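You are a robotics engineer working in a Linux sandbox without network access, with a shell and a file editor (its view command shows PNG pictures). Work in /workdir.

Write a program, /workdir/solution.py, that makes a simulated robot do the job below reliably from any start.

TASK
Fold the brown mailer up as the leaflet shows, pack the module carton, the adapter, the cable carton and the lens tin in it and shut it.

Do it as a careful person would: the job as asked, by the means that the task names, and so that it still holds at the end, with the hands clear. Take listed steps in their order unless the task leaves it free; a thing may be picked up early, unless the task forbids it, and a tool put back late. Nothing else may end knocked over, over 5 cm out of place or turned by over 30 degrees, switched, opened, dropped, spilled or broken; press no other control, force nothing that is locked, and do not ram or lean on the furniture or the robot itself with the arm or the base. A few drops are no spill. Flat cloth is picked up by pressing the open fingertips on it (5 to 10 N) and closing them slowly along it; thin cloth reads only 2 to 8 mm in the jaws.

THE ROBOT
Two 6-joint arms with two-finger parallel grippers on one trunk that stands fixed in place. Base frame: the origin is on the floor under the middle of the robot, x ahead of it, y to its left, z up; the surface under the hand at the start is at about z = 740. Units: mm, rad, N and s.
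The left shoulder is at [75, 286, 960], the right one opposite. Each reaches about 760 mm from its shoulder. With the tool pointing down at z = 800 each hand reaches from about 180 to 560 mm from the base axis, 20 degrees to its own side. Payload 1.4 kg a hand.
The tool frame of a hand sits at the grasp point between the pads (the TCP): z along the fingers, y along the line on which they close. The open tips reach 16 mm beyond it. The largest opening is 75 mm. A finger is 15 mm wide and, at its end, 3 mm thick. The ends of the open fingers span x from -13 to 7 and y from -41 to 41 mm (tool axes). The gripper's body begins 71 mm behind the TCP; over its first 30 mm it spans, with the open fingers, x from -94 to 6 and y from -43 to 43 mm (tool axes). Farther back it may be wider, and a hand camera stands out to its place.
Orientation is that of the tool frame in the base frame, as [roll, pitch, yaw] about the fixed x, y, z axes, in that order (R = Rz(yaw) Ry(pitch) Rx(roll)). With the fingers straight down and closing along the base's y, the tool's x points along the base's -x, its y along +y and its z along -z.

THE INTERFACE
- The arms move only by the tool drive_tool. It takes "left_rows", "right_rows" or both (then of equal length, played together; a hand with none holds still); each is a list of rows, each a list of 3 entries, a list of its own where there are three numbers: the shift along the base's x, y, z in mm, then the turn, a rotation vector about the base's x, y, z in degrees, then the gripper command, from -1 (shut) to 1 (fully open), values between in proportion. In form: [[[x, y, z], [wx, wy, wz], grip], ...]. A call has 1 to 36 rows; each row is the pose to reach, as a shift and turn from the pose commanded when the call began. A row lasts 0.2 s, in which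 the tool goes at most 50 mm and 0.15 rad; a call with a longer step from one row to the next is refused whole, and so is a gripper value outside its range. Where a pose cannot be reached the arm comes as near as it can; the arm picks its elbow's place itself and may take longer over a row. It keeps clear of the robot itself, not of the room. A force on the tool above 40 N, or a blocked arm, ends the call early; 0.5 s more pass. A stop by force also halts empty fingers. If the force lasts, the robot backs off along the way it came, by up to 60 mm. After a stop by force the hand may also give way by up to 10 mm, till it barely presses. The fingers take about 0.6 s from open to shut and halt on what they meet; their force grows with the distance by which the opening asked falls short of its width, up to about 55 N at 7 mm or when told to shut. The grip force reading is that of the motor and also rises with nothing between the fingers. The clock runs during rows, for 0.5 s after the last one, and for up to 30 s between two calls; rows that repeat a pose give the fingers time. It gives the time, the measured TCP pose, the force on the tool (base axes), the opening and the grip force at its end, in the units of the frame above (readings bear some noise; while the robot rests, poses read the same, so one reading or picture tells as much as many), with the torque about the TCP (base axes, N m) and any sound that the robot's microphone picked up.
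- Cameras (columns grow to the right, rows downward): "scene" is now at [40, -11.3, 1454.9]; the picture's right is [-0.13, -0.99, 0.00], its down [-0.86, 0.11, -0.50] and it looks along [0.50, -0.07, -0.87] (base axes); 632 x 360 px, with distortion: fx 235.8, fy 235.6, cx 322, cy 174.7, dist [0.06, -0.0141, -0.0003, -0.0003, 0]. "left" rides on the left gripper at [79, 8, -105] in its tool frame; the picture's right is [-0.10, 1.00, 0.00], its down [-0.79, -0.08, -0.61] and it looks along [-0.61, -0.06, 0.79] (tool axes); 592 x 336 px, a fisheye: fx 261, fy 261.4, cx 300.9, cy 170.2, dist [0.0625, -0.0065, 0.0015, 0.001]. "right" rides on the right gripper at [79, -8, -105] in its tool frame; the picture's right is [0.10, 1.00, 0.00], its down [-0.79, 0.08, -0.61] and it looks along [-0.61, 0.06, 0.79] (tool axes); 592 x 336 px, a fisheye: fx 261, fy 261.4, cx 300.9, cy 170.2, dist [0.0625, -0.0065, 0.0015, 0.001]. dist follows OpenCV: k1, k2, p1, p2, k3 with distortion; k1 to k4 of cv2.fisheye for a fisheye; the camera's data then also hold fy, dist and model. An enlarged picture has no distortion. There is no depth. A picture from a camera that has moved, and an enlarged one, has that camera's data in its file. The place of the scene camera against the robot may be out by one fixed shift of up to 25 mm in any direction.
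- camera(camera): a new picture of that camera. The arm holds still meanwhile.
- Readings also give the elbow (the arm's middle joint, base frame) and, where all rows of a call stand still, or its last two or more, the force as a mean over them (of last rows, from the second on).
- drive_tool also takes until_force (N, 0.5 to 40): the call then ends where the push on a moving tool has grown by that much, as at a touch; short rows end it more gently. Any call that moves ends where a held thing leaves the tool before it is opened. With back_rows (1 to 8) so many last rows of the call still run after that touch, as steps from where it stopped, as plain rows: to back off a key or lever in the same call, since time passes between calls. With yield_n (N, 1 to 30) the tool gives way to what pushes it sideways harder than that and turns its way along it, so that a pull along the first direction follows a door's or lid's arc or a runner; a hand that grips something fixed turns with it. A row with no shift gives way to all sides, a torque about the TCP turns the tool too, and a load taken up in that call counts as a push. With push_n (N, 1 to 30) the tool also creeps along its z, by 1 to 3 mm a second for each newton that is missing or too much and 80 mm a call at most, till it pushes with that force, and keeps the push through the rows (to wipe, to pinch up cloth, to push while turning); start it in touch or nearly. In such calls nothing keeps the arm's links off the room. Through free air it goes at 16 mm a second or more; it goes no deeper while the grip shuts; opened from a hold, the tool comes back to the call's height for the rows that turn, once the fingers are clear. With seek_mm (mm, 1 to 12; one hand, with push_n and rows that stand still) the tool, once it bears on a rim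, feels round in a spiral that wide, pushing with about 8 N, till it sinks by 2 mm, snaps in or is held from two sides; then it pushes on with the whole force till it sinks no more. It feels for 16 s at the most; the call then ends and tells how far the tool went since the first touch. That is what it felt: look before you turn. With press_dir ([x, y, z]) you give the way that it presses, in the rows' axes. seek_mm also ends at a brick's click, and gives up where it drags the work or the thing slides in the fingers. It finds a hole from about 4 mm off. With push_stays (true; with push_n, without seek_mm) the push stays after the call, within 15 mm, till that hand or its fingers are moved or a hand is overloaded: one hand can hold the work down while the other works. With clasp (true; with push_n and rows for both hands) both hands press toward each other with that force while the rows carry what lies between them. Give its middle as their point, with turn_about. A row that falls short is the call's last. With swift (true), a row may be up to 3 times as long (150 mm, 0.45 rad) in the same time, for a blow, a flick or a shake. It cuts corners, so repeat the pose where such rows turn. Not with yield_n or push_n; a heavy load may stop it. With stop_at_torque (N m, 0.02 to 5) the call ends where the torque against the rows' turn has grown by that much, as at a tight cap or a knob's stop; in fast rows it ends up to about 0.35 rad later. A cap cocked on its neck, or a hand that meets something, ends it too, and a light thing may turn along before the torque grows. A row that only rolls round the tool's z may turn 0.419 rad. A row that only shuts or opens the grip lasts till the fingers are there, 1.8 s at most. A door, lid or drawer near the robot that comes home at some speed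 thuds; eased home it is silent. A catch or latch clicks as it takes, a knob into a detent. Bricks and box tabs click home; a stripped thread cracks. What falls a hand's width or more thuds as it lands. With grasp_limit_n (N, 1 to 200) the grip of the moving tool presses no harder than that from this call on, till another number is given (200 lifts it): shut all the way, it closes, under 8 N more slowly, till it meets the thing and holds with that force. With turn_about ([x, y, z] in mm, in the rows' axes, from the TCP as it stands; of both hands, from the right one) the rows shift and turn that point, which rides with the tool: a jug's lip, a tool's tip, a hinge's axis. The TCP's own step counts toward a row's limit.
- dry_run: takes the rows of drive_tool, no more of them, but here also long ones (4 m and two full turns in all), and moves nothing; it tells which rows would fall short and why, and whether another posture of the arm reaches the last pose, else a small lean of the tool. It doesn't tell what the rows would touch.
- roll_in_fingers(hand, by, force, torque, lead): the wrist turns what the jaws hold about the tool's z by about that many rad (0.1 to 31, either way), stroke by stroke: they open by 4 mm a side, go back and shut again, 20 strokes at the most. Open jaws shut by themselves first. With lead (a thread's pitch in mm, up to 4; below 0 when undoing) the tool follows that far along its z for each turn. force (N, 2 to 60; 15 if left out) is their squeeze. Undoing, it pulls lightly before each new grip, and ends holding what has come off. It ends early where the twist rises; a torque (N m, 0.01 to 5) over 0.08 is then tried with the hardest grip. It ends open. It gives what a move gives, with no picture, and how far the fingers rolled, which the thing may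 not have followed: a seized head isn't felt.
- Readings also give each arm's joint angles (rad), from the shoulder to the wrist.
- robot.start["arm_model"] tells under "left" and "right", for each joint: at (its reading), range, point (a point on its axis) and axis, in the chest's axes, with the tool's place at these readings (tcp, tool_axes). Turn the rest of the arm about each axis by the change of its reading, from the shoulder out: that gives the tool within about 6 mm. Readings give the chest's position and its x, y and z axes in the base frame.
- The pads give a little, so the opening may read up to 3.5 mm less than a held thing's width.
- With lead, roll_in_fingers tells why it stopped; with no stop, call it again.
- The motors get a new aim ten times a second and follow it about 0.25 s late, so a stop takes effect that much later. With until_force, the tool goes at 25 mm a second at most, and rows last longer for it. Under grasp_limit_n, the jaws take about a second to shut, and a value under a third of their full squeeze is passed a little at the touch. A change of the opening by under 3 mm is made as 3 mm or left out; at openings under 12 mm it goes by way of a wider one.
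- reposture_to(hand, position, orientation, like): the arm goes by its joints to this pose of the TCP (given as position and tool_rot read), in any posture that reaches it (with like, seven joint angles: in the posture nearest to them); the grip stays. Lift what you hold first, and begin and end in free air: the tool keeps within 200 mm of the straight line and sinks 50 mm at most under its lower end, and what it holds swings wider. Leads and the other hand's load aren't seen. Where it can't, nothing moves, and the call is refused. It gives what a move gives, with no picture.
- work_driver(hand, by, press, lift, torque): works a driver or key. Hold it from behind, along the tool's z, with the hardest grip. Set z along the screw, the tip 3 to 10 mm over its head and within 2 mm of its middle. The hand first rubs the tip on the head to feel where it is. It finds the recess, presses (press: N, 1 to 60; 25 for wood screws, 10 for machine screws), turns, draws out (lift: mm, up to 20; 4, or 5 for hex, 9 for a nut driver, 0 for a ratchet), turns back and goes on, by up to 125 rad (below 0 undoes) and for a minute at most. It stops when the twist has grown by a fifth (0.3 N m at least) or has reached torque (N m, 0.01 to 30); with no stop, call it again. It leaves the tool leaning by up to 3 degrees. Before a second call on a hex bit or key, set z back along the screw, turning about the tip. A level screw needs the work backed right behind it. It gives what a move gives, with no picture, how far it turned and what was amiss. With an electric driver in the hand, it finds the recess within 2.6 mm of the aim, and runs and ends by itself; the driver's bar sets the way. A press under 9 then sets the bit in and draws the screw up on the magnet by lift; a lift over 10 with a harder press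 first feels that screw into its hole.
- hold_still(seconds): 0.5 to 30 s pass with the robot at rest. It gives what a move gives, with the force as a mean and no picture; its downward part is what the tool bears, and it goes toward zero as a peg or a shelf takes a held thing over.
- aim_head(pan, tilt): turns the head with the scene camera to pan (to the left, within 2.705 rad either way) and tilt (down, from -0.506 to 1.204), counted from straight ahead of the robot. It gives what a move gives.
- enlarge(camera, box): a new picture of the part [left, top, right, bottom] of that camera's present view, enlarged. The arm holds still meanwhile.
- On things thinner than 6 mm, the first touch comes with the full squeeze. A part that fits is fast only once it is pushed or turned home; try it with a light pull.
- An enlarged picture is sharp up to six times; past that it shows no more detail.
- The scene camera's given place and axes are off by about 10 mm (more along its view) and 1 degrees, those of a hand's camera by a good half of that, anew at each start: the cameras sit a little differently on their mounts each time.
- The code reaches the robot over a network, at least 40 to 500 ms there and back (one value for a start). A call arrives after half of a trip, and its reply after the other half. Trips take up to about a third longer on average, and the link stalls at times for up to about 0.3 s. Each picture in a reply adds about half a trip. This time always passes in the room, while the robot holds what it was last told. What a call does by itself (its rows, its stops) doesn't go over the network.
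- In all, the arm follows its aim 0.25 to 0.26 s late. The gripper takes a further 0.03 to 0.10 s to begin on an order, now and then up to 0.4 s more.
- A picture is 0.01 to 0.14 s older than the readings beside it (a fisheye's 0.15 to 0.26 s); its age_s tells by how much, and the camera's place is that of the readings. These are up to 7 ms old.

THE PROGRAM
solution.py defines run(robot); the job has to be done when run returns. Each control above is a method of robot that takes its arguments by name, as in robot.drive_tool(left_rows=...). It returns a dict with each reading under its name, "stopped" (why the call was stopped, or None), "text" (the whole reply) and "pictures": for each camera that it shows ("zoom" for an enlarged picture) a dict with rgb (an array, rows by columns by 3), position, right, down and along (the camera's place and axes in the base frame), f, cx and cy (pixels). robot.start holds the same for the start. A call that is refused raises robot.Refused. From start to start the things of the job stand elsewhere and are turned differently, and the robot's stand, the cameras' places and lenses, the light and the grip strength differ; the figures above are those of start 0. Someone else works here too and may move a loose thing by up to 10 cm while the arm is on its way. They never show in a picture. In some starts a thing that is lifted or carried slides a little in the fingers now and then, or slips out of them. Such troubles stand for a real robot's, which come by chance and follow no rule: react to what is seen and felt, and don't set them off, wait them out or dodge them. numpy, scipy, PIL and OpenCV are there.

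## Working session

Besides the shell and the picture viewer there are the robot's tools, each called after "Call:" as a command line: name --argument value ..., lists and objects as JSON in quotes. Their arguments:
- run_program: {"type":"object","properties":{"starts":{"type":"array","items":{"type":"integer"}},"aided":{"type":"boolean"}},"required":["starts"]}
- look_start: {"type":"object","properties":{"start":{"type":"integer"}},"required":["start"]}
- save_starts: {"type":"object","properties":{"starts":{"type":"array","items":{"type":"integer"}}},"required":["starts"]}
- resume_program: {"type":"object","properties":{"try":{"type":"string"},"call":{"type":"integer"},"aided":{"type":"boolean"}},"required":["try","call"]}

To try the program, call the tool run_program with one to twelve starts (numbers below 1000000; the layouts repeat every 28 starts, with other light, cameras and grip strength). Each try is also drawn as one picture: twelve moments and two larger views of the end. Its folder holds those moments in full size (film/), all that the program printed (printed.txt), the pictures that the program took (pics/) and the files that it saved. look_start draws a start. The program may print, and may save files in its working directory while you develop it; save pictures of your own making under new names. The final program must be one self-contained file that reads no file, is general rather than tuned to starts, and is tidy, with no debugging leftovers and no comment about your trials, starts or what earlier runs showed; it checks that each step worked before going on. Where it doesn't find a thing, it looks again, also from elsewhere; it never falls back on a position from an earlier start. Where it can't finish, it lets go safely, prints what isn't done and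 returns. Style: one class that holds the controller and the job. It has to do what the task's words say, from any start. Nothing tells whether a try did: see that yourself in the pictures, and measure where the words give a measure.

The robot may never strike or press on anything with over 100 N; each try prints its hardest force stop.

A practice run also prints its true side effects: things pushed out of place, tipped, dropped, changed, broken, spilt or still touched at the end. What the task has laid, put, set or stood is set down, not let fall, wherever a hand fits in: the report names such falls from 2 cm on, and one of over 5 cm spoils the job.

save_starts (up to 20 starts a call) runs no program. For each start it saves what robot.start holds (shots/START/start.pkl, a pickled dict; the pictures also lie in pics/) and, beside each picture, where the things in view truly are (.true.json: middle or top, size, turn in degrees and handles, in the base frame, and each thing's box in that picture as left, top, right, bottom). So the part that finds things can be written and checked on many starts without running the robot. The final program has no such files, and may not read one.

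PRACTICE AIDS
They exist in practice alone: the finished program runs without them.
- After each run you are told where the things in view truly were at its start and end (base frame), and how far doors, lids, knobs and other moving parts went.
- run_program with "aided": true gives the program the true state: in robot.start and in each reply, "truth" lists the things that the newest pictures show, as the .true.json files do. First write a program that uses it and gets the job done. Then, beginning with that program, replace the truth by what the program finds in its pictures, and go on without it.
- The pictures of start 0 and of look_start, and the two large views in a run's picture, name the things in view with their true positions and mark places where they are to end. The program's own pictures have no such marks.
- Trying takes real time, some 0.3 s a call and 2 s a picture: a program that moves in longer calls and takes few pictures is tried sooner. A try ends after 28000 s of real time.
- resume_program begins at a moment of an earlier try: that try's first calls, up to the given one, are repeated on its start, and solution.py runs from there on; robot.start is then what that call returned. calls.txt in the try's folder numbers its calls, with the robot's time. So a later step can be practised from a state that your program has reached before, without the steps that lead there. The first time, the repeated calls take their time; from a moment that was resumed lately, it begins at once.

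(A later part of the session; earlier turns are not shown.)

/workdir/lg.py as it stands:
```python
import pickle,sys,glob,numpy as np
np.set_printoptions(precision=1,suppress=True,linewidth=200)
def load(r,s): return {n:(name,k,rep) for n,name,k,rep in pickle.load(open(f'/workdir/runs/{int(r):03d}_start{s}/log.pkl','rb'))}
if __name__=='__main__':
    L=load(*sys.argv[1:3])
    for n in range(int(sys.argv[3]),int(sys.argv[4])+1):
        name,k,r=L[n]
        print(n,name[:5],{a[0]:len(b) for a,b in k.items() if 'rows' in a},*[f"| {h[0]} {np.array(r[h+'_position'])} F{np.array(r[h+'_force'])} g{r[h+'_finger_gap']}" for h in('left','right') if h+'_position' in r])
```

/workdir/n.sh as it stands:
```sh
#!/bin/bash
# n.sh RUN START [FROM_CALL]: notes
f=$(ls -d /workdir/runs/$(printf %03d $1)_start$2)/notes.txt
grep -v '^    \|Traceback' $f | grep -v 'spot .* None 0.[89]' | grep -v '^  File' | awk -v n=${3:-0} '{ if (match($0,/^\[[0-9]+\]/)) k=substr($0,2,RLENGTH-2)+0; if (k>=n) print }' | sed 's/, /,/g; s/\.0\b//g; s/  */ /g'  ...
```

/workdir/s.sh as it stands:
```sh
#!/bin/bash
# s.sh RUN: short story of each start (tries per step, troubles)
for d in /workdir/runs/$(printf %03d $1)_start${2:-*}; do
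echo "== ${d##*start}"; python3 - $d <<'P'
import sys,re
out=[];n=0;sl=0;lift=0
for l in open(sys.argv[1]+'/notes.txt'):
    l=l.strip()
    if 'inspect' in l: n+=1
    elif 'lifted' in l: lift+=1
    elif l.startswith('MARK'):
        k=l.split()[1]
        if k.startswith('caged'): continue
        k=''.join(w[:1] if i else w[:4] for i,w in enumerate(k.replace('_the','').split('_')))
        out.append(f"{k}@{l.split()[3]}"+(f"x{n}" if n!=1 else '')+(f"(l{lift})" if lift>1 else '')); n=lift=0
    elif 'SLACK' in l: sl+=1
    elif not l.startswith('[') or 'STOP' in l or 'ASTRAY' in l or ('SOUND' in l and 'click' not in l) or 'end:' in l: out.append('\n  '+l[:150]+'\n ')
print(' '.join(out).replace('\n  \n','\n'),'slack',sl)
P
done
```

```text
truly, parts that move: brown mailer lid turns from 90 (shut) to 0 (open) degrees: -0 at the start, -7.1 to 91.5 on the way, 91.4 at the end; brown mailer tuck flap turns from 90 (shut) to 0 (open) degrees: -0 at the start, -0.5 to 116.3 on the way, 88.1 at the end; brown mailer left lid wing turns from 90 (shut) to 0 (open) degrees: 0 at the start, -1.1 to 172 on the way, 99.5 at the end; brown mailer back wall turns from 90 (shut) to 0 (open) degrees: -0 at the start, -0.1 to 146 on the way, 91 at the end; brown mailer right lid wing turns from 90 (shut) to 0 (open) degrees: 0 at the start, -1.4 to 172 on the way, 99.7 at the end; brown mailer left back ear turns from 90 (shut) to 0 (open) degrees: 0 at the start, -22.6 to 156.4 on the way, 89.5 at the end; brown mailer left inner wall turns from 90 (shut) to 0 (open) degrees: 0 at the start, -2.1 to 109.2 on the way, 90.5 at the end; brown mailer left wall top turns from 90 (shut) to 0 (open) degrees: 0 at the start, -0.3 to 112.9 on the way, 89.9 at the end
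real time 1279 cpu 138

start 49: the program ran to its end; ended at 1248 s after 602 calls; force stops 1, the hardest at 40 N; side effects: none; picture: runs/085_start49/film.png
truly, at the start (base frame, mm): brown mailer middle [389.0, -119.0, 741.0], turned -108.0 degrees; module carton middle [498.0, 149.0, 752.0], turned -65.0 degrees; brown mailer inside top [393.0, -120.0, 743.0], turned -108.0 degrees; adapter middle [727.0, 163.0, 749.0], turned 147.0 degrees; cable carton middle [517.0, -385.0, 748.0], turned -88.0 degrees; lens tin middle [450.0, -445.0, 750.0], turned -79.0 degrees; power lead middle [405.0, 357.0, 742.0]; power lead middle [405.0, 452.0, 742.0]; power plug middle [519.0, 382.0, 746.0], turned -90.0 degrees; power plug middle [519.0, 428.0, 746.0], turned -90.0 degrees; power plug middle [519.0, 333.0, 746.0], turned -90.0 degrees; power plug middle [519.0, 477.0, 746.0], turned -90.0 degrees; power plug middle [519.0, 525.0, 746.0], turned -90.0 degrees; brown mailer right inner wall middle [331.0, -301.0, 741.0], turned to 0.0 degrees (shut 90.0, open 0.0); brown mailer right wall top middle [341.0, -271.0, 741.0], turned to 0.0 degrees (shut 90.0, open 0.0); brown mailer right outer wall middle [351.0, -240.0, 741.0], turned to -0.0 degrees (shut 90.0, open 0.0)
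truly, at the end (base frame, mm): adapter middle [395.0, 38.0, 752.0], turned 3.0 degrees; cable carton middle [453.0, -28.0, 751.0], turned 4.0 degrees; lens tin middle [401.0, -31.0, 753.0], turned -60.0 degrees; power lead middle [405.0, 452.0, 742.0]; power lead middle [405.0, 357.0, 742.0]; power plug middle [519.0, 382.0, 746.0], turned -90.0 degrees; power plug middle [519.0, 428.0, 746.0], turned -90.0 degrees; power plug middle [519.0, 333.0, 746.0], turned -90.0 degrees; power plug middle [519.0, 477.0, 746.0], turned -90.0 degrees; power plug middle [519.0, 525.0, 746.0], turned -90.0 degrees; brown mailer left wall top middle [419.0, 104.0, 799.0], turned to 91.0 degrees (shut 90.0, open 0.0); brown mailer left outer wall middle [419.0, 108.0, 771.0], turned to 89.6 degrees (shut 90.0, open 0.0); brown mailer right wall top middle [430.0, -86.0, 800.0], turned to 84.4 degrees (shut 90.0, open 0.0); brown mailer left inner wall middle [420.0, 101.0, 771.0], turned to 89.4 degrees (shut 90.0, open 0.0); brown mailer left lid wing middle [421.0, 93.0, 776.0], turned to 99.4 degrees (shut 90.0, open 0.0); brown mailer right outer wall middle [430.0, -89.0, 771.0], turned to 89.5 degrees (shut 90.0, open 0.0)
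truly, parts that move: brown mailer right inner wall turns from 90 (shut) to 0 (open) degrees: 0 at the start, -0.6 to 109.9 on the way, 94.9 at the end; brown mailer right wall top turns from 90 (shut) to 0 (open) degrees: 0 at the start, -0.1 to 123.9 on the way, 84.4 at the end; brown mailer right outer wall turns from 90 (shut) to 0 (open) degrees: -0 at the start, -0 to 90.4 on the way, 89.5 at the end; brown mailer right front ear turns from 90 (shut) to 0 (open) degrees: -0 at the start, -12.5 to 147.7 on the way, 89.5 at the end; brown mailer right back ear turns from 90 (shut) to 0 (open) degrees: 0 at the start, -11.8 to 155.3 on the way, 89.5 at the end; brown mailer right lid wing turns from 90 (shut) to 0 (open) degrees: 0 at the start, -1.5 to 172 on the way, 99.4 at the end; brown mailer left front ear turns from 90 (shut) to 0 (open) degrees: -0 at the start, -12.5 to 148.7 on the way, 89.5 at the end; brown mailer left inner wall turns from 90 (shut) to 0 (open) degrees: 0 at the start, -0.7 to 109.5 on the way, 89.4 at the end
real time 1064 cpu 104

start 52: the program ran to its end; ended at 1187 s after 568 calls; force stops 0; side effects: none; picture: runs/085_start52/film.png
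truly, at the start (base frame, mm): brown mailer middle [391.0, 20.0, 741.0], turned -35.0 degrees; module carton middle [301.0, 266.0, 752.0], turned 90.0 degrees; brown mailer inside top [393.0, 24.0, 743.0], turned -35.0 degrees; adapter middle [376.0, 453.0, 749.0], turned -159.0 degrees; cable carton middle [497.0, -197.0, 748.0], turned -33.0 degrees; lens tin middle [316.0, -176.0, 750.0], turned 172.0 degrees; brown mailer left back ear middle [340.0, 158.0, 741.0], turned to 0.0 degrees (shut 90.0, open 0.0); brown mailer left wall top middle [259.0, 111.0, 741.0], turned to 0.0 degrees (shut 90.0, open 0.0); brown mailer left outer wall middle [286.0, 93.0, 741.0], turned to -0.0 degrees (shut 90.0, open 0.0); brown mailer left inner wall middle [233.0, 129.0, 741.0], turned to 0.0 degrees (shut 90.0, open 0.0); brown mailer left lid wing middle [399.0, 222.0, 741.0], turned to 0.0 degrees (shut 90.0, open 0.0); brown mailer left front ear middle [244.0, 19.0, 741.0], turned to -0.0 degrees (shut 90.0, open 0.0); brown mailer back wall middle [440.0, 91.0, 741.0], turned to -0.0 degrees (shut 90.0, open 0.0); brown mailer front wall middle [342.0, -50.0, 741.0], turned to 0.0 degrees (shut 90.0, open 0.0); brown mailer lid middle [487.0, 160.0, 741.0], turned to -0.0 degrees (shut 90.0, open 0.0); brown mailer right front ear middle [441.0, -117.0, 741.0], turned to -0.0 degrees (shut 90.0, open 0.0)
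truly, at the end (base frame, mm): adapter middle [374.0, 46.0, 752.0], turned -180.0 degrees; power lead middle [355.0, 557.0, 742.0]; power plug middle [469.0, 534.0, 746.0], turned -90.0 degrees; power lead middle [355.0, 652.0, 742.0]; power plug middle [469.0, 582.0, 746.0], turned -90.0 degrees; brown mailer left wall top middle [403.0, 111.0, 799.0], turned to 94.0 degrees (shut 90.0, open 0.0); power plug middle [469.0, 629.0, 746.0], turned -90.0 degrees; brown mailer left outer wall middle [403.0, 114.0, 771.0], turned to 89.6 degrees (shut 90.0, open 0.0); brown mailer left inner wall middle [403.0, 107.0, 771.0], turned to 86.3 degrees (shut 90.0, open 0.0); brown mailer right wall top middle [404.0, -80.0, 800.0], turned to 87.4 degrees (shut 90.0, open 0.0); brown mailer left lid wing middle [404.0, 100.0, 776.0], turned to 95.9 degrees (shut 90.0, open 0.0); brown mailer right outer wall middle [404.0, -83.0, 771.0], turned to 89.5 degrees (shut 90.0, open 0.0); brown mailer right inner wall middle [404.0, -76.0, 771.0], turned to 91.9 degrees (shut 90.0, open 0.0); brown mailer right lid wing middle [405.0, -68.0, 776.0], turned to 99.5 degrees (shut 90.0, open 0.0); power plug middle [469.0, 677.0, 746.0], turned -90.0 degrees; power plug middle [469.0, 725.0, 746.0], turned -90.0 degrees
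truly, parts that move: brown mailer left back ear turns from 90 (shut) to 0 (open) degrees: 0 at the start, -26.7 to 154 on the way, 89.5 at the end; brown mailer left wall top turns from 90 (shut) to 0 (open) degrees: 0 at the start, -0.1 to 120 on the way, 94 at the end; brown mailer left outer wall turns from 90 (shut) to 0 (open) degrees: -0 at the start, -0 to 90.5 on the way, 89.6 at the end; brown mailer left inner wall turns from 90 (shut) to 0 (open) degrees: 0 at the start, -0.2 to 109.2 on the way, 86.3 at the end; brown mailer left lid wing turns from 90 (shut) to 0 (open) degrees: 0 at the start, 0 to 167 on the way, 95.9 at the end; brown mailer left front ear turns from 90 (shut) to 0 (open) degrees: -0 at the start, -17.5 to 148.1 on the way, 89.5 at the end; brown mailer back wall turns from 90 (shut) to 0 (open) degrees: -0 at the start, -0 to 147.4 on the way, 90.9 at the end; brown mailer front wall turns from 90 (shut) to 0 (open) degrees: 0 at the start, 0 to 142.7 on the way, 89.6 at the end
real time 1046 cpu 106

start 36: the program ran to its end; ended at 975 s after 493 calls; force stops 0; side effects: none; picture: runs/085_start36/film.png
truly, at the start (base frame, mm): brown mailer middle [427.0, -63.0, 741.0], turned -66.0 degrees; module carton middle [479.0, 312.0, 752.0], turned -51.0 degrees; brown mailer inside top [431.0, -62.0, 743.0], turned -66.0 degrees; adapter middle [631.0, 172.0, 749.0], turned -152.0 degrees; cable carton middle [369.0, -303.0, 748.0], turned -142.0 degrees; lens tin middle [554.0, -407.0, 750.0], turned 12.0 degrees; brown mailer left inner wall middle [348.0, 111.0, 741.0], turned to 0.0 degrees (shut 90.0, open 0.0); brown mailer left wall top middle [362.0, 82.0, 741.0], turned to 0.0 degrees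 (shut 90.0, open 0.0); brown mailer left outer wall middle [375.0, 53.0, 741.0], turned to -0.0 degrees (shut 90.0, open 0.0); brown mailer left front ear middle [301.0, 11.0, 741.0], turned to -0.0 degrees (shut 90.0, open 0.0); brown mailer right front ear middle [400.0, -207.0, 741.0], turned to -0.0 degrees (shut 90.0, open 0.0); brown mailer left back ear middle [455.0, 81.0, 741.0], turned to 0.0 degrees (shut 90.0, open 0.0); brown mailer front wall middle [350.0, -98.0, 741.0], turned to 0.0 degrees (shut 90.0, open 0.0); brown mailer right outer wall middle [480.0, -180.0, 741.0], turned to -0.0 degrees (shut 90.0, open 0.0); brown mailer right wall top middle [493.0, -209.0, 741.0], turned to 0.0 degrees (shut 90.0, open 0.0); brown mailer right inner wall middle [506.0, -238.0, 741.0], turned to 0.0 degrees (shut 90.0, open 0.0)
truly, at the end (base frame, mm): brown mailer middle [374.0, 1.0, 741.0], turned -87.0 degrees; adapter middle [347.0, 28.0, 752.0], turned -177.0 degrees; power lead middle [405.0, 407.0, 742.0]; power lead middle [405.0, 502.0, 742.0]; power plug middle [519.0, 383.0, 746.0], turned -90.0 degrees; power plug middle [519.0, 432.0, 746.0], turned -90.0 degrees; power plug middle [519.0, 478.0, 746.0], turned -90.0 degrees; brown mailer left wall top middle [368.0, 96.0, 800.0], turned to 87.4 degrees (shut 90.0, open 0.0); power plug middle [519.0, 527.0, 746.0], turned -90.0 degrees; brown mailer right wall top middle [379.0, -94.0, 800.0], turned to 81.3 degrees (shut 90.0, open 0.0); brown mailer left outer wall middle [368.0, 99.0, 771.0], turned to 89.5 degrees (shut 90.0, open 0.0); brown mailer left inner wall middle [368.0, 92.0, 771.0], turned to 91.9 degrees (shut 90.0, open 0.0); brown mailer right outer wall middle [379.0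, -97.0, 771.0], turned to 89.6 degrees (shut 90.0, open 0.0); power plug middle [519.0, 575.0, 746.0], turned -90.0 degrees; brown mailer left lid wing middle [369.0, 85.0, 776.0], turned to 97.0 degrees (shut 90.0, open 0.0); brown mailer right inner wall middle [379.0, -90.0, 772.0], turned to 97.9 degrees (shut 90.0, open 0.0)
truly, parts that move: brown mailer left inner wall turns from 90 (shut) to 0 (open) degrees: 0 at the start, -2.3 to 109.2 on the way, 91.9 at the end; brown mailer left wall top turns from 90 (shut) to 0 (open) degrees: 0 at the start, 0 to 113.2 on the way, 87.4 at the end; brown mailer left outer wall turns from 90 (shut) to 0 (open) degrees: -0 at the start, -0 to 90.5 on the way, 89.5 at the end; brown mailer left front ear turns from 90 (shut) to 0 (open) degrees: -0 at the start, -16.7 to 146.2 on the way, 89.5 at the end; brown mailer right front ear turns from 90 (shut) to 0 (open) degrees: -0 at the start, -16.7 to 146.6 on the way, 89.5 at the end; brown mailer left back ear turns from 90 (shut) to 0 (open) degrees: 0 at the start, -20.2 to 157.8 on the way, 89.5 at the end; brown mailer front wall turns from 90 (shut) to 0 (open) degrees: 0 at the start, 0 to 142.3 on the way, 89.5 at the end; brown mailer right outer wall turns from 90 (shut) to 0 (open) degrees: -0 at the start, -0 to 90.4 on the way, 89.6 at the end
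real time 910 cpu 89

start 40: the program ran to its end; ended at 1454 s after 688 calls; force stops 10, the hardest at 40 N; side effects: none; picture: runs/085_start40/film.png
truly, at the start (base frame, mm): brown mailer middle [468.0, -203.0, 741.0], turned -28.0 degrees; module carton middle [370.0, 248.0, 752.0], turned 118.0 degrees; brown mailer inside top [470.0, -199.0, 743.0], turned -28.0 degrees; adapter middle [593.0, 324.0, 749.0], turned 85.0 degrees; cable carton middle [667.0, -380.0, 748.0], turned -92.0 degrees; lens tin middle [345.0, -362.0, 750.0], turned -92.0 degrees; brown mailer left front ear middle [323.0, -222.0, 741.0], turned to -0.0 degrees (shut 90.0, open 0.0); brown mailer left inner wall middle [298.0, -114.0, 741.0], turned to 0.0 degrees (shut 90.0, open 0.0); brown mailer left back ear middle [401.0, -73.0, 741.0], turned to 0.0 degrees (shut 90.0, open 0.0); brown mailer left wall top middle [326.0, -129.0, 741.0], turned to 0.0 degrees (shut 90.0, open 0.0); brown mailer left outer wall middle [355.0, -144.0, 741.0], turned to -0.0 degrees (shut 90.0, open 0.0); brown mailer left lid wing middle [451.0, -2.0, 741.0], turned to 0.0 degrees (shut 90.0, open 0.0); brown mailer front wall middle [428.0, -278.0, 741.0], turned to 0.0 degrees (shut 90.0, open 0.0); brown mailer back wall middle [508.0, -127.0, 741.0], turned to -0.0 degrees (shut 90.0, open 0.0); brown mailer right front ear middle [535.0, -333.0, 741.0], turned to -0.0 degrees (shut 90.0, open 0.0); brown mailer lid middle [547.0, -53.0, 741.0], turned to -0.0 degrees (shut 90.0, open 0.0)
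truly, at the end (base frame, mm): brown mailer middle [428.0, -1.0, 741.0], turned -85.0 degrees; adapter middle [394.0, 29.0, 752.0], turned 3.0 degrees; lens tin middle [406.0, -40.0, 753.0], turned -79.0 degrees; power lead middle [405.0, 407.0, 742.0]; power lead middle [405.0, 502.0, 742.0]; power plug middle [519.0, 383.0, 746.0], turned -90.0 degrees; power plug middle [519.0, 432.0, 746.0], turned -90.0 degrees; power plug middle [519.0, 478.0, 746.0], turned -90.0 degrees; power plug middle [519.0, 527.0, 746.0], turned -90.0 degrees; power plug middle [519.0, 575.0, 746.0], turned -90.0 degrees; brown mailer right wall top middle [436.0, -96.0, 800.0], turned to 84.5 degrees (shut 90.0, open 0.0); brown mailer left wall top middle [421.0, 94.0, 799.0], turned to 91.3 degrees (shut 90.0, open 0.0); brown mailer right outer wall middle [436.0, -99.0, 771.0], turned to 89.5 degrees (shut 90.0, open 0.0); brown mailer right lid wing middle [433.0, -84.0, 786.0], turned to 99.6 degrees (shut 90.0, open 0.0); brown mailer left outer wall middle [420.0, 97.0, 771.0], turned to 89.5 degrees (shut 90.0, open 0.0); brown mailer right inner wall middle [436.0, -92.0, 772.0], turned to 94.8 degrees (shut 90.0, open 0.0)
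truly, parts that move: brown mailer left front ear turns from 90 (shut) to 0 (open) degrees: -0 at the start, -16.5 to 147.4 on the way, 89.5 at the end; brown mailer left inner wall turns from 90 (shut) to 0 (open) degrees: 0 at the start, -1.7 to 99.5 on the way, 88 at the end; brown mailer left back ear turns from 90 (shut) to 0 (open) degrees: 0 at the start, -19.1 to 153.1 on the way, 89.5 at the end; brown mailer left wall top turns from 90 (shut) to 0 (open) degrees: 0 at the start, 0 to 111.7 on the way, 91.3 at the end; brown mailer left outer wall turns from 90 (shut) to 0 (open) degrees: -0 at the start, -0 to 90.4 on the way, 89.5 at the end; brown mailer left lid wing turns from 90 (shut) to 0 (open) degrees: 0 at the start, -1 to 169 on the way, 97.1 at the end; brown mailer front wall turns from 90 (shut) to 0 (open) degrees: 0 at the start, 0 to 142.3 on the way, 89.6 at the end; brown mailer back wall turns from 90 (shut) to 0 (open) degrees: -0 at the start, -0 to 144.7 on the way, 90.6 at the end
real time 1257 cpu 135

start 31: the program ran to its end; ended at 1396 s after 624 calls; force stops 0; side effects: none; picture: runs/085_start31/film.png
truly, at the start (base frame, mm): brown mailer middle [529.0, 52.0, 741.0], turned 124.0 degrees; module carton middle [658.0, 346.0, 752.0], turned -87.0 degrees; brown mailer inside top [526.0, 49.0, 743.0], turned 124.0 degrees; adapter middle [515.0, 348.0, 749.0], turned 177.0 degrees; cable carton middle [536.0, -235.0, 748.0], turned -141.0 degrees; lens tin middle [376.0, -201.0, 750.0], turned 117.0 degrees; brown mailer tuck flap middle [322.0, -87.0, 741.0], turned to -0.0 degrees (shut 90.0, open 0.0); brown mailer lid middle [388.0, -43.0, 741.0], turned to -0.0 degrees (shut 90.0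, open 0.0); brown mailer left lid wing middle [448.0, -133.0, 741.0], turned to 0.0 degrees (shut 90.0, open 0.0); brown mailer right lid wing middle [327.0, 47.0, 741.0], turned to 0.0 degrees (shut 90.0, open 0.0); brown mailer back wall middle [458.0, 4.0, 741.0], turned to -0.0 degrees (shut 90.0, open 0.0); brown mailer left back ear middle [526.0, -95.0, 741.0], turned to 0.0 degrees (shut 90.0, open 0.0); brown mailer right back ear middle [393.0, 104.0, 741.0], turned to 0.0 degrees (shut 90.0, open 0.0); power lead middle [455.0, 557.0, 742.0]; brown mailer left outer wall middle [600.0, -54.0, 741.0], turned to -0.0 degrees (shut 90.0, open 0.0); brown mailer left wall top middle [618.0, -81.0, 741.0], turned to 0.0 degrees (shut 90.0, open 0.0)
truly, at the end (base frame, mm): adapter middle [390.0, 38.0, 752.0], turned 179.0 degrees; power lead middle [455.0, 557.0, 742.0]; brown mailer right wall top middle [414.0, -88.0, 800.0], turned to 82.5 degrees (shut 90.0, open 0.0); brown mailer left wall top middle [419.0, 103.0, 800.0], turned to 90.0 degrees (shut 90.0, open 0.0); power lead middle [455.0, 652.0, 742.0]; brown mailer right outer wall middle [414.0, -91.0, 771.0], turned to 89.6 degrees (shut 90.0, open 0.0); brown mailer left outer wall middle [419.0, 106.0, 771.0], turned to 89.6 degrees (shut 90.0, open 0.0); brown mailer right inner wall middle [414.0, -84.0, 772.0], turned to 96.7 degrees (shut 90.0, open 0.0); brown mailer left inner wall middle [419.0, 100.0, 771.0], turned to 90.4 degrees (shut 90.0, open 0.0); brown mailer right lid wing middle [415.0, -76.0, 776.0], turned to 99.7 degrees (shut 90.0, open 0.0); brown mailer left lid wing middle [419.0, 92.0, 776.0], turned to 95.9 degrees (shut 90.0, open 0.0); power plug middle [569.0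, 533.0, 746.0], turned -90.0 degrees; power plug middle [569.0, 582.0, 746.0], turned -90.0 degrees
truly, parts that move: brown mailer tuck flap turns from 90 (shut) to 0 (open) degrees: -0 at the start, -0 to 113.8 on the way, 88 at the end; brown mailer lid turns from 90 (shut) to 0 (open) degrees: -0 at the start, -8.1 to 91.5 on the way, 91.5 at the end; brown mailer left lid wing turns from 90 (shut) to 0 (open) degrees: 0 at the start, 0 to 166.5 on the way, 95.9 at the end; brown mailer right lid wing turns from 90 (shut) to 0 (open) degrees: 0 at the start, -0.7 to 172 on the way, 99.7 at the end; brown mailer back wall turns from 90 (shut) to 0 (open) degrees: -0 at the start, -0.1 to 146.2 on the way, 90.9 at the end; brown mailer left back ear turns from 90 (shut) to 0 (open) degrees: 0 at the start, -23.1 to 155.6 on the way, 89.5 at the end; brown mailer right back ear turns from 90 (shut) to 0 (open) degrees: 0 at the start, -23.1 to 156.3 on the way, 89.5 at the end; brown mailer left outer wall turns from 90 (shut) to 0 (open) degrees: -0 at the start, -0 to 90.5 on the way, 89.6 at the end
real time 1187 cpu 128

start 39: the program ran to its end; ended at 300 s after 187 calls; force stops 0; side effects: none; picture: runs/085_start39/film.png
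truly, at the start (base frame, mm): brown mailer middle [473.0, -17.0, 741.0], turned -66.0 degrees; module carton middle [517.0, 204.0, 752.0], turned 148.0 degrees; brown mailer inside top [477.0, -16.0, 743.0], turned -66.0 degrees; adapter middle [624.0, 375.0, 749.0], turned -36.0 degrees; cable carton middle [542.0, -405.0, 748.0], turned -18.0 degrees; lens tin middle [715.0, -155.0, 750.0], turned -31.0 degrees; power lead middle [455.0, 458.0, 742.0]; power lead middle [455.0, 553.0, 742.0]; power plug middle [569.0, 482.0, 746.0], turned -90.0 degrees; power plug middle [569.0, 434.0, 746.0], turned -90.0 degrees; power plug middle [569.0, 529.0, 746.0], turned -90.0 degrees; brown mailer right front ear middle [445.0, -161.0, 741.0], turned to -0.0 degrees (shut 90.0, open 0.0); power plug middle [569.0, 577.0, 746.0], turned -90.0 degrees; brown mailer left inner wall middle [394.0, 157.0, 741.0], turned to 0.0 degrees (shut 90.0, open 0.0); power plug middle [569.0, 625.0, 746.0], turned -90.0 degrees; brown mailer right inner wall middle [552.0, -192.0, 741.0], turned to 0.0 degrees (shut 90.0, open 0.0)
truly, at the end (base frame, mm): brown mailer middle [421.0, 9.0, 742.0], turned -92.0 degrees; module carton middle [499.0, 342.0, 752.0], turned 97.0 degrees; brown mailer inside top [425.0, 9.0, 743.0], turned -92.0 degrees; adapter middle [624.0, 375.0, 749.0], turned -36.0 degrees; cable carton middle [542.0, -405.0, 748.0], turned -18.0 degrees; lens tin middle [715.0, -155.0, 750.0], turned -31.0 degrees; power lead middle [455.0, 458.0, 742.0]; power lead middle [455.0, 553.0, 742.0]; brown mailer right inner wall middle [415.0, -183.0, 742.0], turned to 0.1 degrees (shut 90.0, open 0.0); brown mailer left inner wall middle [428.0, 201.0, 742.0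], turned to 0.0 degrees (shut 90.0, open 0.0); brown mailer left front ear middle [341.0, 132.0, 742.0], turned to 0.0 degrees (shut 90.0, open 0.0); brown mailer right wall top middle [416.0, -151.0, 742.0], turned to -0.1 degrees (shut 90.0, open 0.0); brown mailer left wall top middle [427.0, 169.0, 742.0], turned to 0.0 degrees (shut 90.0, open 0.0); brown mailer right front ear middle [333.0, -108.0, 742.0], turned to -0.0 degrees (shut 90.0, open 0.0); power plug middle [569.0, 434.0, 746.0], turned -90.0 degrees; power plug middle [569.0, 482.0, 746.0], turned -90.0 degrees
truly, parts that move: brown mailer right front ear turns from 90 (shut) to 0 (open) degrees: -0 at the start, -0 to -0 on the way, -0 at the end; brown mailer left inner wall turns from 90 (shut) to 0 (open) degrees: 0 at the start, 0 to 0 on the way, 0 at the end; brown mailer right inner wall turns from 90 (shut) to 0 (open) degrees: 0 at the start, 0 to 0.1 on the way, 0.1 at the end; brown mailer left wall top turns from 90 (shut) to 0 (open) degrees: 0 at the start, 0 to 0 on the way, 0 at the end; brown mailer right wall top turns from 90 (shut) to 0 (open) degrees: 0 at the start, -0.1 to 0 on the way, -0.1 at the end; brown mailer left outer wall turns from 90 (shut) to 0 (open) degrees: -0 at the start, -0 to -0 on the way, 0 at the end; brown mailer left back ear turns from 90 (shut) to 0 (open) degrees: 0 at the start, 0 to 0 on the way, 0 at the end; brown mailer left front ear turns from 90 (shut) to 0 (open) degrees: -0 at the start, -0 to -0 on the way, 0 at the end
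real time 347 cpu 63
```

```bash
cd /workdir; ./s.sh 85
```

```text
== 28
read@183x10 raisfw@217 raisbw@233 foldre@249 foldle@265 
  rolling the left wall: the card slips off the left hand
  rolllw@342x2(l4) rollrw@387 packmc@417 
  [453] STOP stopped in row 6 (left hand): the force on the tool passed its limit at 40 N (the readings
  packing the adapter: a move was cut short: stopped in row 6 (left hand): the force on the tool passed its limit at 40 N (the readings are from after t
  packing the adapter: the hand cannot get at the adapter
  packa@527x5 packcc@549 packlt@570 foldlw@584 foldrw@602 shutl@643x2 
  The mailer is folded, packed and shut.
  [645] end: F=89 lI=89 lO=90 lT=91 lW=100 rI=97 rO=90 rT=82 rW=100
  slack 0
== 29

  moving the adapter: the fingers do not get down beside the adapter
  read@245x11 raisfw@278 raisbw@294 foldre@310 foldle@326 
  [355] STOP stopped in row 4 (right hand): the force on the tool passed its limit at 40 N (the reading
  rolling the left wall: a move was cut short: stopped in row 4 (right hand): the force on the tool passed its limit at 40 N (the readings are from afte
  rolllw@400x2(l3) rollrw@444(l2) packmc@475 
  packing the adapter: the fingers do not get down beside the adapter
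  packa@518x2 packcc@559x2 packlt@582 foldlw@596 foldrw@615 shutl@669x2 
  The mailer is folded, packed and shut.
  [671] end: lI=90 lO=90 lT=91 lW=95 rI=98 rO=90 rT=82 rW=99 box[427,0,741] -91 t0
  slack 0
== 31
read@205x11 raisfw@239 raisbw@254 foldre@270 foldle@286 rolllw@331 rollrw@374(l2) 
  packing the module carton: the module carton is no longer where it was
  packing the module carton: the module carton is no longer where it was
  packmc@475x4 packa@497 packcc@519 packlt@538 foldlw@552 foldrw@571 shutl@622x2 
  The mailer is folded, packed and shut.
  [624] end: lI=90 lO=90 lT=90 lW=96 rI=97 rO=90 rT=82 rW=100
  slack 0
== 32
read@120x2 raisfw@153 raisbw@169 foldre@185 foldle@201 rolllw@256(l2) rollrw@300(l2) packmc@330 packa@352 packcc@374 packlt@394 foldlw@408 foldrw@426 
  shutting the lid: the tuck flap has sprung back
  shutl@500x5 
  The mailer is folded, packed and shut.
  [502] end: lI=86 lO=90 lT=94 lW=96 rI=93 rO=90 rT=86 rW=99
  slack 0
== 33
read@165x6 raisfw@202(l2) raisbw@215 foldre@231 foldle@247 rolllw@297(l2) rollrw@340(l2) packmc@372 packa@400 packcc@419 packlt@441 foldlw@455 foldrw@471 shutl@526x2 
  The mailer is folded, packed and shut.
  [528] end: lI=90 lO=90 lT=89 lW=96 rI=92 rO=90 rT=87 rW=99
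  slack 0
== 35
read@146x3 raisfw@179 raisbw@195 foldre@211 foldle@227 
  rolling the left wall: the card slips off the left hand
  rolllw@307x2(l5) rollrw@349(l2) packmc@385 packa@412 packcc@462x2 packlt@486 foldlw@500 foldrw@516 shutl@566x2 
  The mailer is folded, packed and shut.
  [568] end: lI=91 lO=90 lT=88 lW=100 rI=98 rO=90 rT=81
  slack 0
== 36
read@135x3 raisfw@169 raisbw@182 foldre@198 foldle@214 rolllw@264(l2) rollrw@311(l2) packmc@341 packa@364 packcc@389 packlt@407 foldlw@421 foldrw@440 shutl@491x2 
  The mailer is folded, packed and shut.
  [493] end: lI=92 lO=90 lT=87 lW=97 rI=98 rO=90 rT=81 box[374,1,741] -87 t0
  slack 0
== 39

  moving the lens tin: the hand cannot get at the lens tin
  moving the lens tin: the hand cannot get at the lens tin
  moving the lens tin: the hand cannot get at the lens tin
  moving the lens tin: the hand cannot get at the lens tin
  moving the lens tin: the hand cannot get at the lens tin
  moving the lens tin: the hand cannot get at the lens tin
  Given up: there is no room to fold the mailer. Not done: bringing it into place; folding the tray; packing the things; shutting the lid
  [187] end:
  slack 0
== 40
read@127x4 raisfw@163(l2) raisbw@176 foldre@192 foldle@208 rolllw@259(l2) rollrw@303(l2) 
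  [332] ASTRAY left [11.34, -2.36, 8.48]
  packmc@336 
  packing the adapter: the hand cannot get at the adapter
  [340] STOP stopped in row 6 (left hand): the force on the tool passed its limit at 40 N (the readings
  packing the adapter: a move was cut short: stopped in row 6 (left hand): the force on the tool passed its limit at 40 N (the readings are from after t
  [342] STOP stopped in row 5 (left hand): the force on the tool passed its limit at 40 N (the readings
  packing the adapter: a move was cut short: stopped in row 5 (left hand): the force on the tool passed its limit at 40 N (the readings are from after t
  packing the adapter: the hand cannot get at the adapter
  [355] STOP stopped in row 7 (left hand): the force on the tool passed its limit at 40 N (the readings
  packing the adapter: a move was cut short: stopped in row 7 (left hand): the force on the tool passed its limit at 40 N (the readings are from after t
  [356] STOP stopped in row 3 (left hand): the force on the tool passed its limit at 40 N (the readings
  packing the adapter: a move was cut short: stopped in row 3 (left hand): the force on the tool passed its limit at 40 N (the readings are from after t
  packing the adapter: the hand cannot get at the adapter
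  [369] STOP stopped in row 7 (left hand): the force on the tool passed its limit at 40 N (the readings
  packing the adapter: a move was cut short: stopped in row 7 (left hand): the force on the tool passed its limit at 40 N (the readings are from after t
  [370] STOP stopped in row 4 (left hand): the force on the tool passed its limit at 40 N (the readings
  packing the adapter: a move was cut short: stopped in row 4 (left hand): the force on the tool passed its limit at 40 N (the readings are from after t
  packing the adapter: the hand cannot get at the adapter
  [383] STOP stopped in row 7 (left hand): the force on the tool passed its limit at 40 N (the readings
  packing the adapter: a move was cut short: stopped in row 7 (left hand): the force on the tool passed its limit at 40 N (the readings are from after t
  [385] STOP stopped in row 7 (left hand): the force on the tool passed its limit at 40 N (the readings
  packing the adapter: a move was cut short: stopped in row 7 (left hand): the force on the tool passed its limit at 40 N (the readings are from after t
  packing the adapter: the hand cannot get at the adapter
  packing the adapter: the hand cannot get at the adapter
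  packing the adapter: the hand cannot get at the adapter
  [426] STOP stopped in row 7 (left hand): the force on the tool passed its limit at 40 N (the readings
  packing the adapter: a move was cut short: stopped in row 7 (left hand): the force on the tool passed its limit at 40 N (the readings are from after t
  [428] STOP stopped in row 4 (left hand): the force on the tool passed its limit at 40 N (the readings
  packing the adapter: a move was cut short: stopped in row 4 (left hand): the force on the tool passed its limit at 40 N (the readings are from after t
  packcc@507x10 packlt@527 foldlw@541 foldrw@560 
  Given up: shutting the lid did not succeed in 5 tries. Not done: shutting the lid
  [688] end: lO=90 lT=91 lW=97 rI=95 rO=90 rT=84 rW=100 box[428,-1,741] -85 t0
  slack 0
== 41
read@187x9 raisfw@220 raisbw@233 foldre@249 foldle@265 rolllw@313(l2) 
  rolling the right wall: the card slips off the right hand
  rollrw@386x2(l5) packmc@445x2 
  packing the adapter: the adapter is not well between the fingers
  [511] STOP stopped in row 6 (left hand): the force on the tool passed its limit at 40 N (the readings
  packing the adapter: a move was cut short: stopped in row 6 (left hand): the force on the tool passed its limit at 40 N (the readings are from after t
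  packing the adapter: the hand cannot get at the adapter
  packa@582x6 packcc@604 packlt@628 foldlw@642 foldrw@658 shutl@708x2 
  The mailer is folded, packed and shut.
  [710] end: lI=90 lO=90 lT=90 lW=100 rI=95 rO=90 rT=84 rW=100
  slack 0
== 49
read@151x4 
  raising the front wall: the right hand has missed the card
  raisfw@202x2(l2) raisbw@216 foldre@232 foldle@248 rolllw@295 rollrw@335 packmc@366 
  [401] STOP stopped in row 6 (left hand): the force on the tool passed its limit at 40 N (the readings
  packing the adapter: a move was cut short: stopped in row 6 (left hand): the force on the tool passed its limit at 40 N (the readings are from after t
  packing the adapter: the hand cannot get at the adapter
  packa@480x5 packcc@503 packlt@527 foldlw@541 foldrw@557 shutl@600x2 
  The mailer is folded, packed and shut.
  [602] end: lI=89 lO=90 lT=91 lW=99 rO=90 rT=84
  slack 0
== 52
read@195x7 
  raising the front wall: the right hand has missed the card
  raisfw@246x2(l2) raisbw@262 foldre@278 foldle@294 rolllw@339 rollrw@387(l2) packmc@419 packa@439 packcc@461 packlt@483 foldlw@497 foldrw@515 shutl@566x2 
  The mailer is folded, packed and shut.
  [568] end: lI=86 lO=90 lT=94 lW=96 rI=92 rO=90 rT=87 rW=100
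  slack 0
```

```bash
cd /workdir && W=140 ./n.sh 85 49 366 | grep -v inspect | head -36; python3 lg.py 85 49 394 404 | cut -c1-70
```

```text
[366] packed? module carton [-39.07,22.86,1.5] 88.5
MARK packing_the_module_carton call 366 clock 794
[368] spot adapter left 0.89 [596.38,212.52] 21
[374] spot adapter left 0.88 [596.52,210.15] -160.33
[375] down [-11.34,5.01,-2.14] [[603,220,749]]
[376] holds 39.5 40
[377] holds 39.5 40
[377] move adapter to [565,260] -4.25
[379] holds 39.5 40
[392] packed? adapter [-245.1,159.26,-1.5] 176.62
[394] spot adapter left 0.9 [564.27,257.11] 86
[400] spot adapter left 0.82 [565.74,259.29] 89
[401] STOP stopped in row 6 (left hand): the force on the tool passed its limit at 40 N (the readings
packing the adapter: a move was cut short: stopped in row 6 (left hand): the force on the tool passed its limit at 40 N (the readings are fr
[413] packed? adapter [-247.69,200.26,-1.5] -156.38
[415] spot adapter left 0.78 [589.21,255.12] -175.67
packing the adapter: the hand cannot get at the adapter
[430] packed? adapter [-237.59,222.81,-1.5] 179.29
[432] spot adapter left 0.91 [628.94,256.01] 88.33
[437] spot adapter left 0.92 [629.97,257.42] 90
[438] down [3.35,1.01,3.39] [[634,261,749]]
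[439] holds 39.5 40
[440] holds 39.5 40
[440] move adapter to [565,260] -4.25
[445] holds 39.5 40
[458] packed? adapter [-244.49,155.69,-1.5] 174.49
[460] spot adapter left 0.89 [558.78,257.52] 85
[466] spot adapter left 0.89 [558.58,256.41] 85.67
[467] down [-1.14,-1.2,-1.93] []
[468] holds 57.4 58
[469] holds 57.4 58
[470] holds 57.4 58
[472] holds 57.4 58
[480] packed? adapter [-29.71,-27.96,1.5] 88.14
MARK packing_the_adapter call 480 clock 977.2
[482] spot cable carton right 0.92 [506.06,-388.99] 91
394 camer {}
395 drive {'l': 2} | l [567.2 279.6 785.5] F[7.  0.9 0.3] g74.9 | r [ 
396 drive {'l': 2} | l [564.3 277.3 783.9] F[-5.4 -1.3  0. ] g74.9 | r
397 drive {'l': 2} | l [563.2 278.4 780.8] F[ 1.4  0.5 -0.2] g74.9 | r
398 drive {'l': 2} | l [560.2 277.6 777.3] F[-4.1 -0.2  0. ] g74.9 | r
399 drive {'l': 2} | l [560.1 276.7 777.2] F[-2.2 -0.4  1.4] g74.9 | r
400 camer {}
401 drive {'l': 6} | l [571.2 269.6 759.5] F[1.2 0.4 0.7] g74.9 | r [ 
402 drive {'l': 4} | l [571.1 269.6 759.4] F[ 0.4  0.3 -0.4] g74.9 | r
403 drive {'l': 7} | l [569.8 270.2 833.6] F[ 2.1  0.5 -0.5] g74.9 | r
404 drive {'r': 4} | l [569.9 270.4 833.4] F[-2.1 -0.1 -1. ] g74.9 | r
```

```bash
cd /workdir; wc -l src/*.py; cat build.py; cat n.sh s.sh
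```

```text
   424 src/a_head.py
   191 src/aa_card.py
   206 src/ab_items.py
   364 src/b_ctl.py
   491 src/c_fold.py
   319 src/d_pack.py
   111 src/dev.py
   152 src/e_slide.py
    82 src/f_job.py
  2340 total
"""build.py EXPERIMENT [RUN:START:MARK ...]: dev solution.py (and core.py for offline use)"""
import sys,glob,base64,zlib,pickle
src=''.join(open(f).read() for f in sorted(glob.glob('/workdir/src/[a-z]*_*.py')))+open('/workdir/src/dev.py').read()
open('/workdir/core.py','w').write(src+'\nSTATE=None\n')
if len(sys.argv)>1:
    st={}
    for a in sys.argv[2:]:
        r,ss,mark=a.split(':')
        for s in ss.split(','):
            d=f'/workdir/runs/{int(r):03d}_start{s}'; raw=open(f'{d}/mark_{mark}.pkl','rb').read()
            n,m=pickle.loads(raw)
            st[tuple(m['reading']['left_joint angles'])+(m['reading']['clock'],)]=base64.b64encode(zlib.compress(raw)).decode(); print('resume',d[14:],'call',n)
    open('/workdir/solution.py','w').write(src+'\n\n'+open(sys.argv[1]).read()+f'\nSTATE={st!r}\n')
#!/bin/bash
# n.sh RUN START [FROM_CALL]: notes
f=$(ls -d /workdir/runs/$(printf %03d $1)_start$2)/notes.txt
grep -v '^    \|Traceback' $f | grep -v 'spot .* None 0.[89]' | grep -v '^  File' | awk -v n=${3:-0} '{ if (match($0,/^\[[0-9]+\]/)) k=substr($0,2,RLENGTH-2)+0; if (k>=n) print }' | sed 's/, /,/g; s/\.0\b//g; s/  */ /g' | sed -E "s/ (lbe|rbe|lfe|rfe|lO|rO|F|B)=(8[7-9]|9[01])\b//g; s/ (lT|rT|lI|rI)=(8[4-9]|9[0-6])\b//g" | cut -c1-${W:-170}
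#!/bin/bash
# s.sh RUN: short story of each start (tries per step, troubles)
for d in /workdir/runs/$(printf %03d $1)_start${2:-*}; do
echo "== ${d##*start}"; python3 - $d <<'P'
import sys,re
out=[];n=0;sl=0;lift=0
for l in open(sys.argv[1]+'/notes.txt'):
    l=l.strip()
    if 'inspect' in l: n+=1
    elif 'lifted' in l: lift+=1
    elif l.startswith('MARK'):
        k=l.split()[1]
        if k.startswith('caged'): continue
        k=''.join(w[:1] if i else w[:4] for i,w in enumerate(k.replace('_the','').split('_')))
        out.append(f"{k}@{l.split()[3]}"+(f"x{n}" if n!=1 else '')+(f"(l{lift})" if lift>1 else '')); n=lift=0
    elif 'SLACK' in l: sl+=1
    elif not l.startswith('[') or 'STOP' in l or 'ASTRAY' in l or ('SOUND' in l and 'click' not in l) or 'end:' in l: out.append('\n  '+l[:150]+'\n ')
print(' '.join(out).replace('\n  \n','\n'),'slack',sl)
P
done
```

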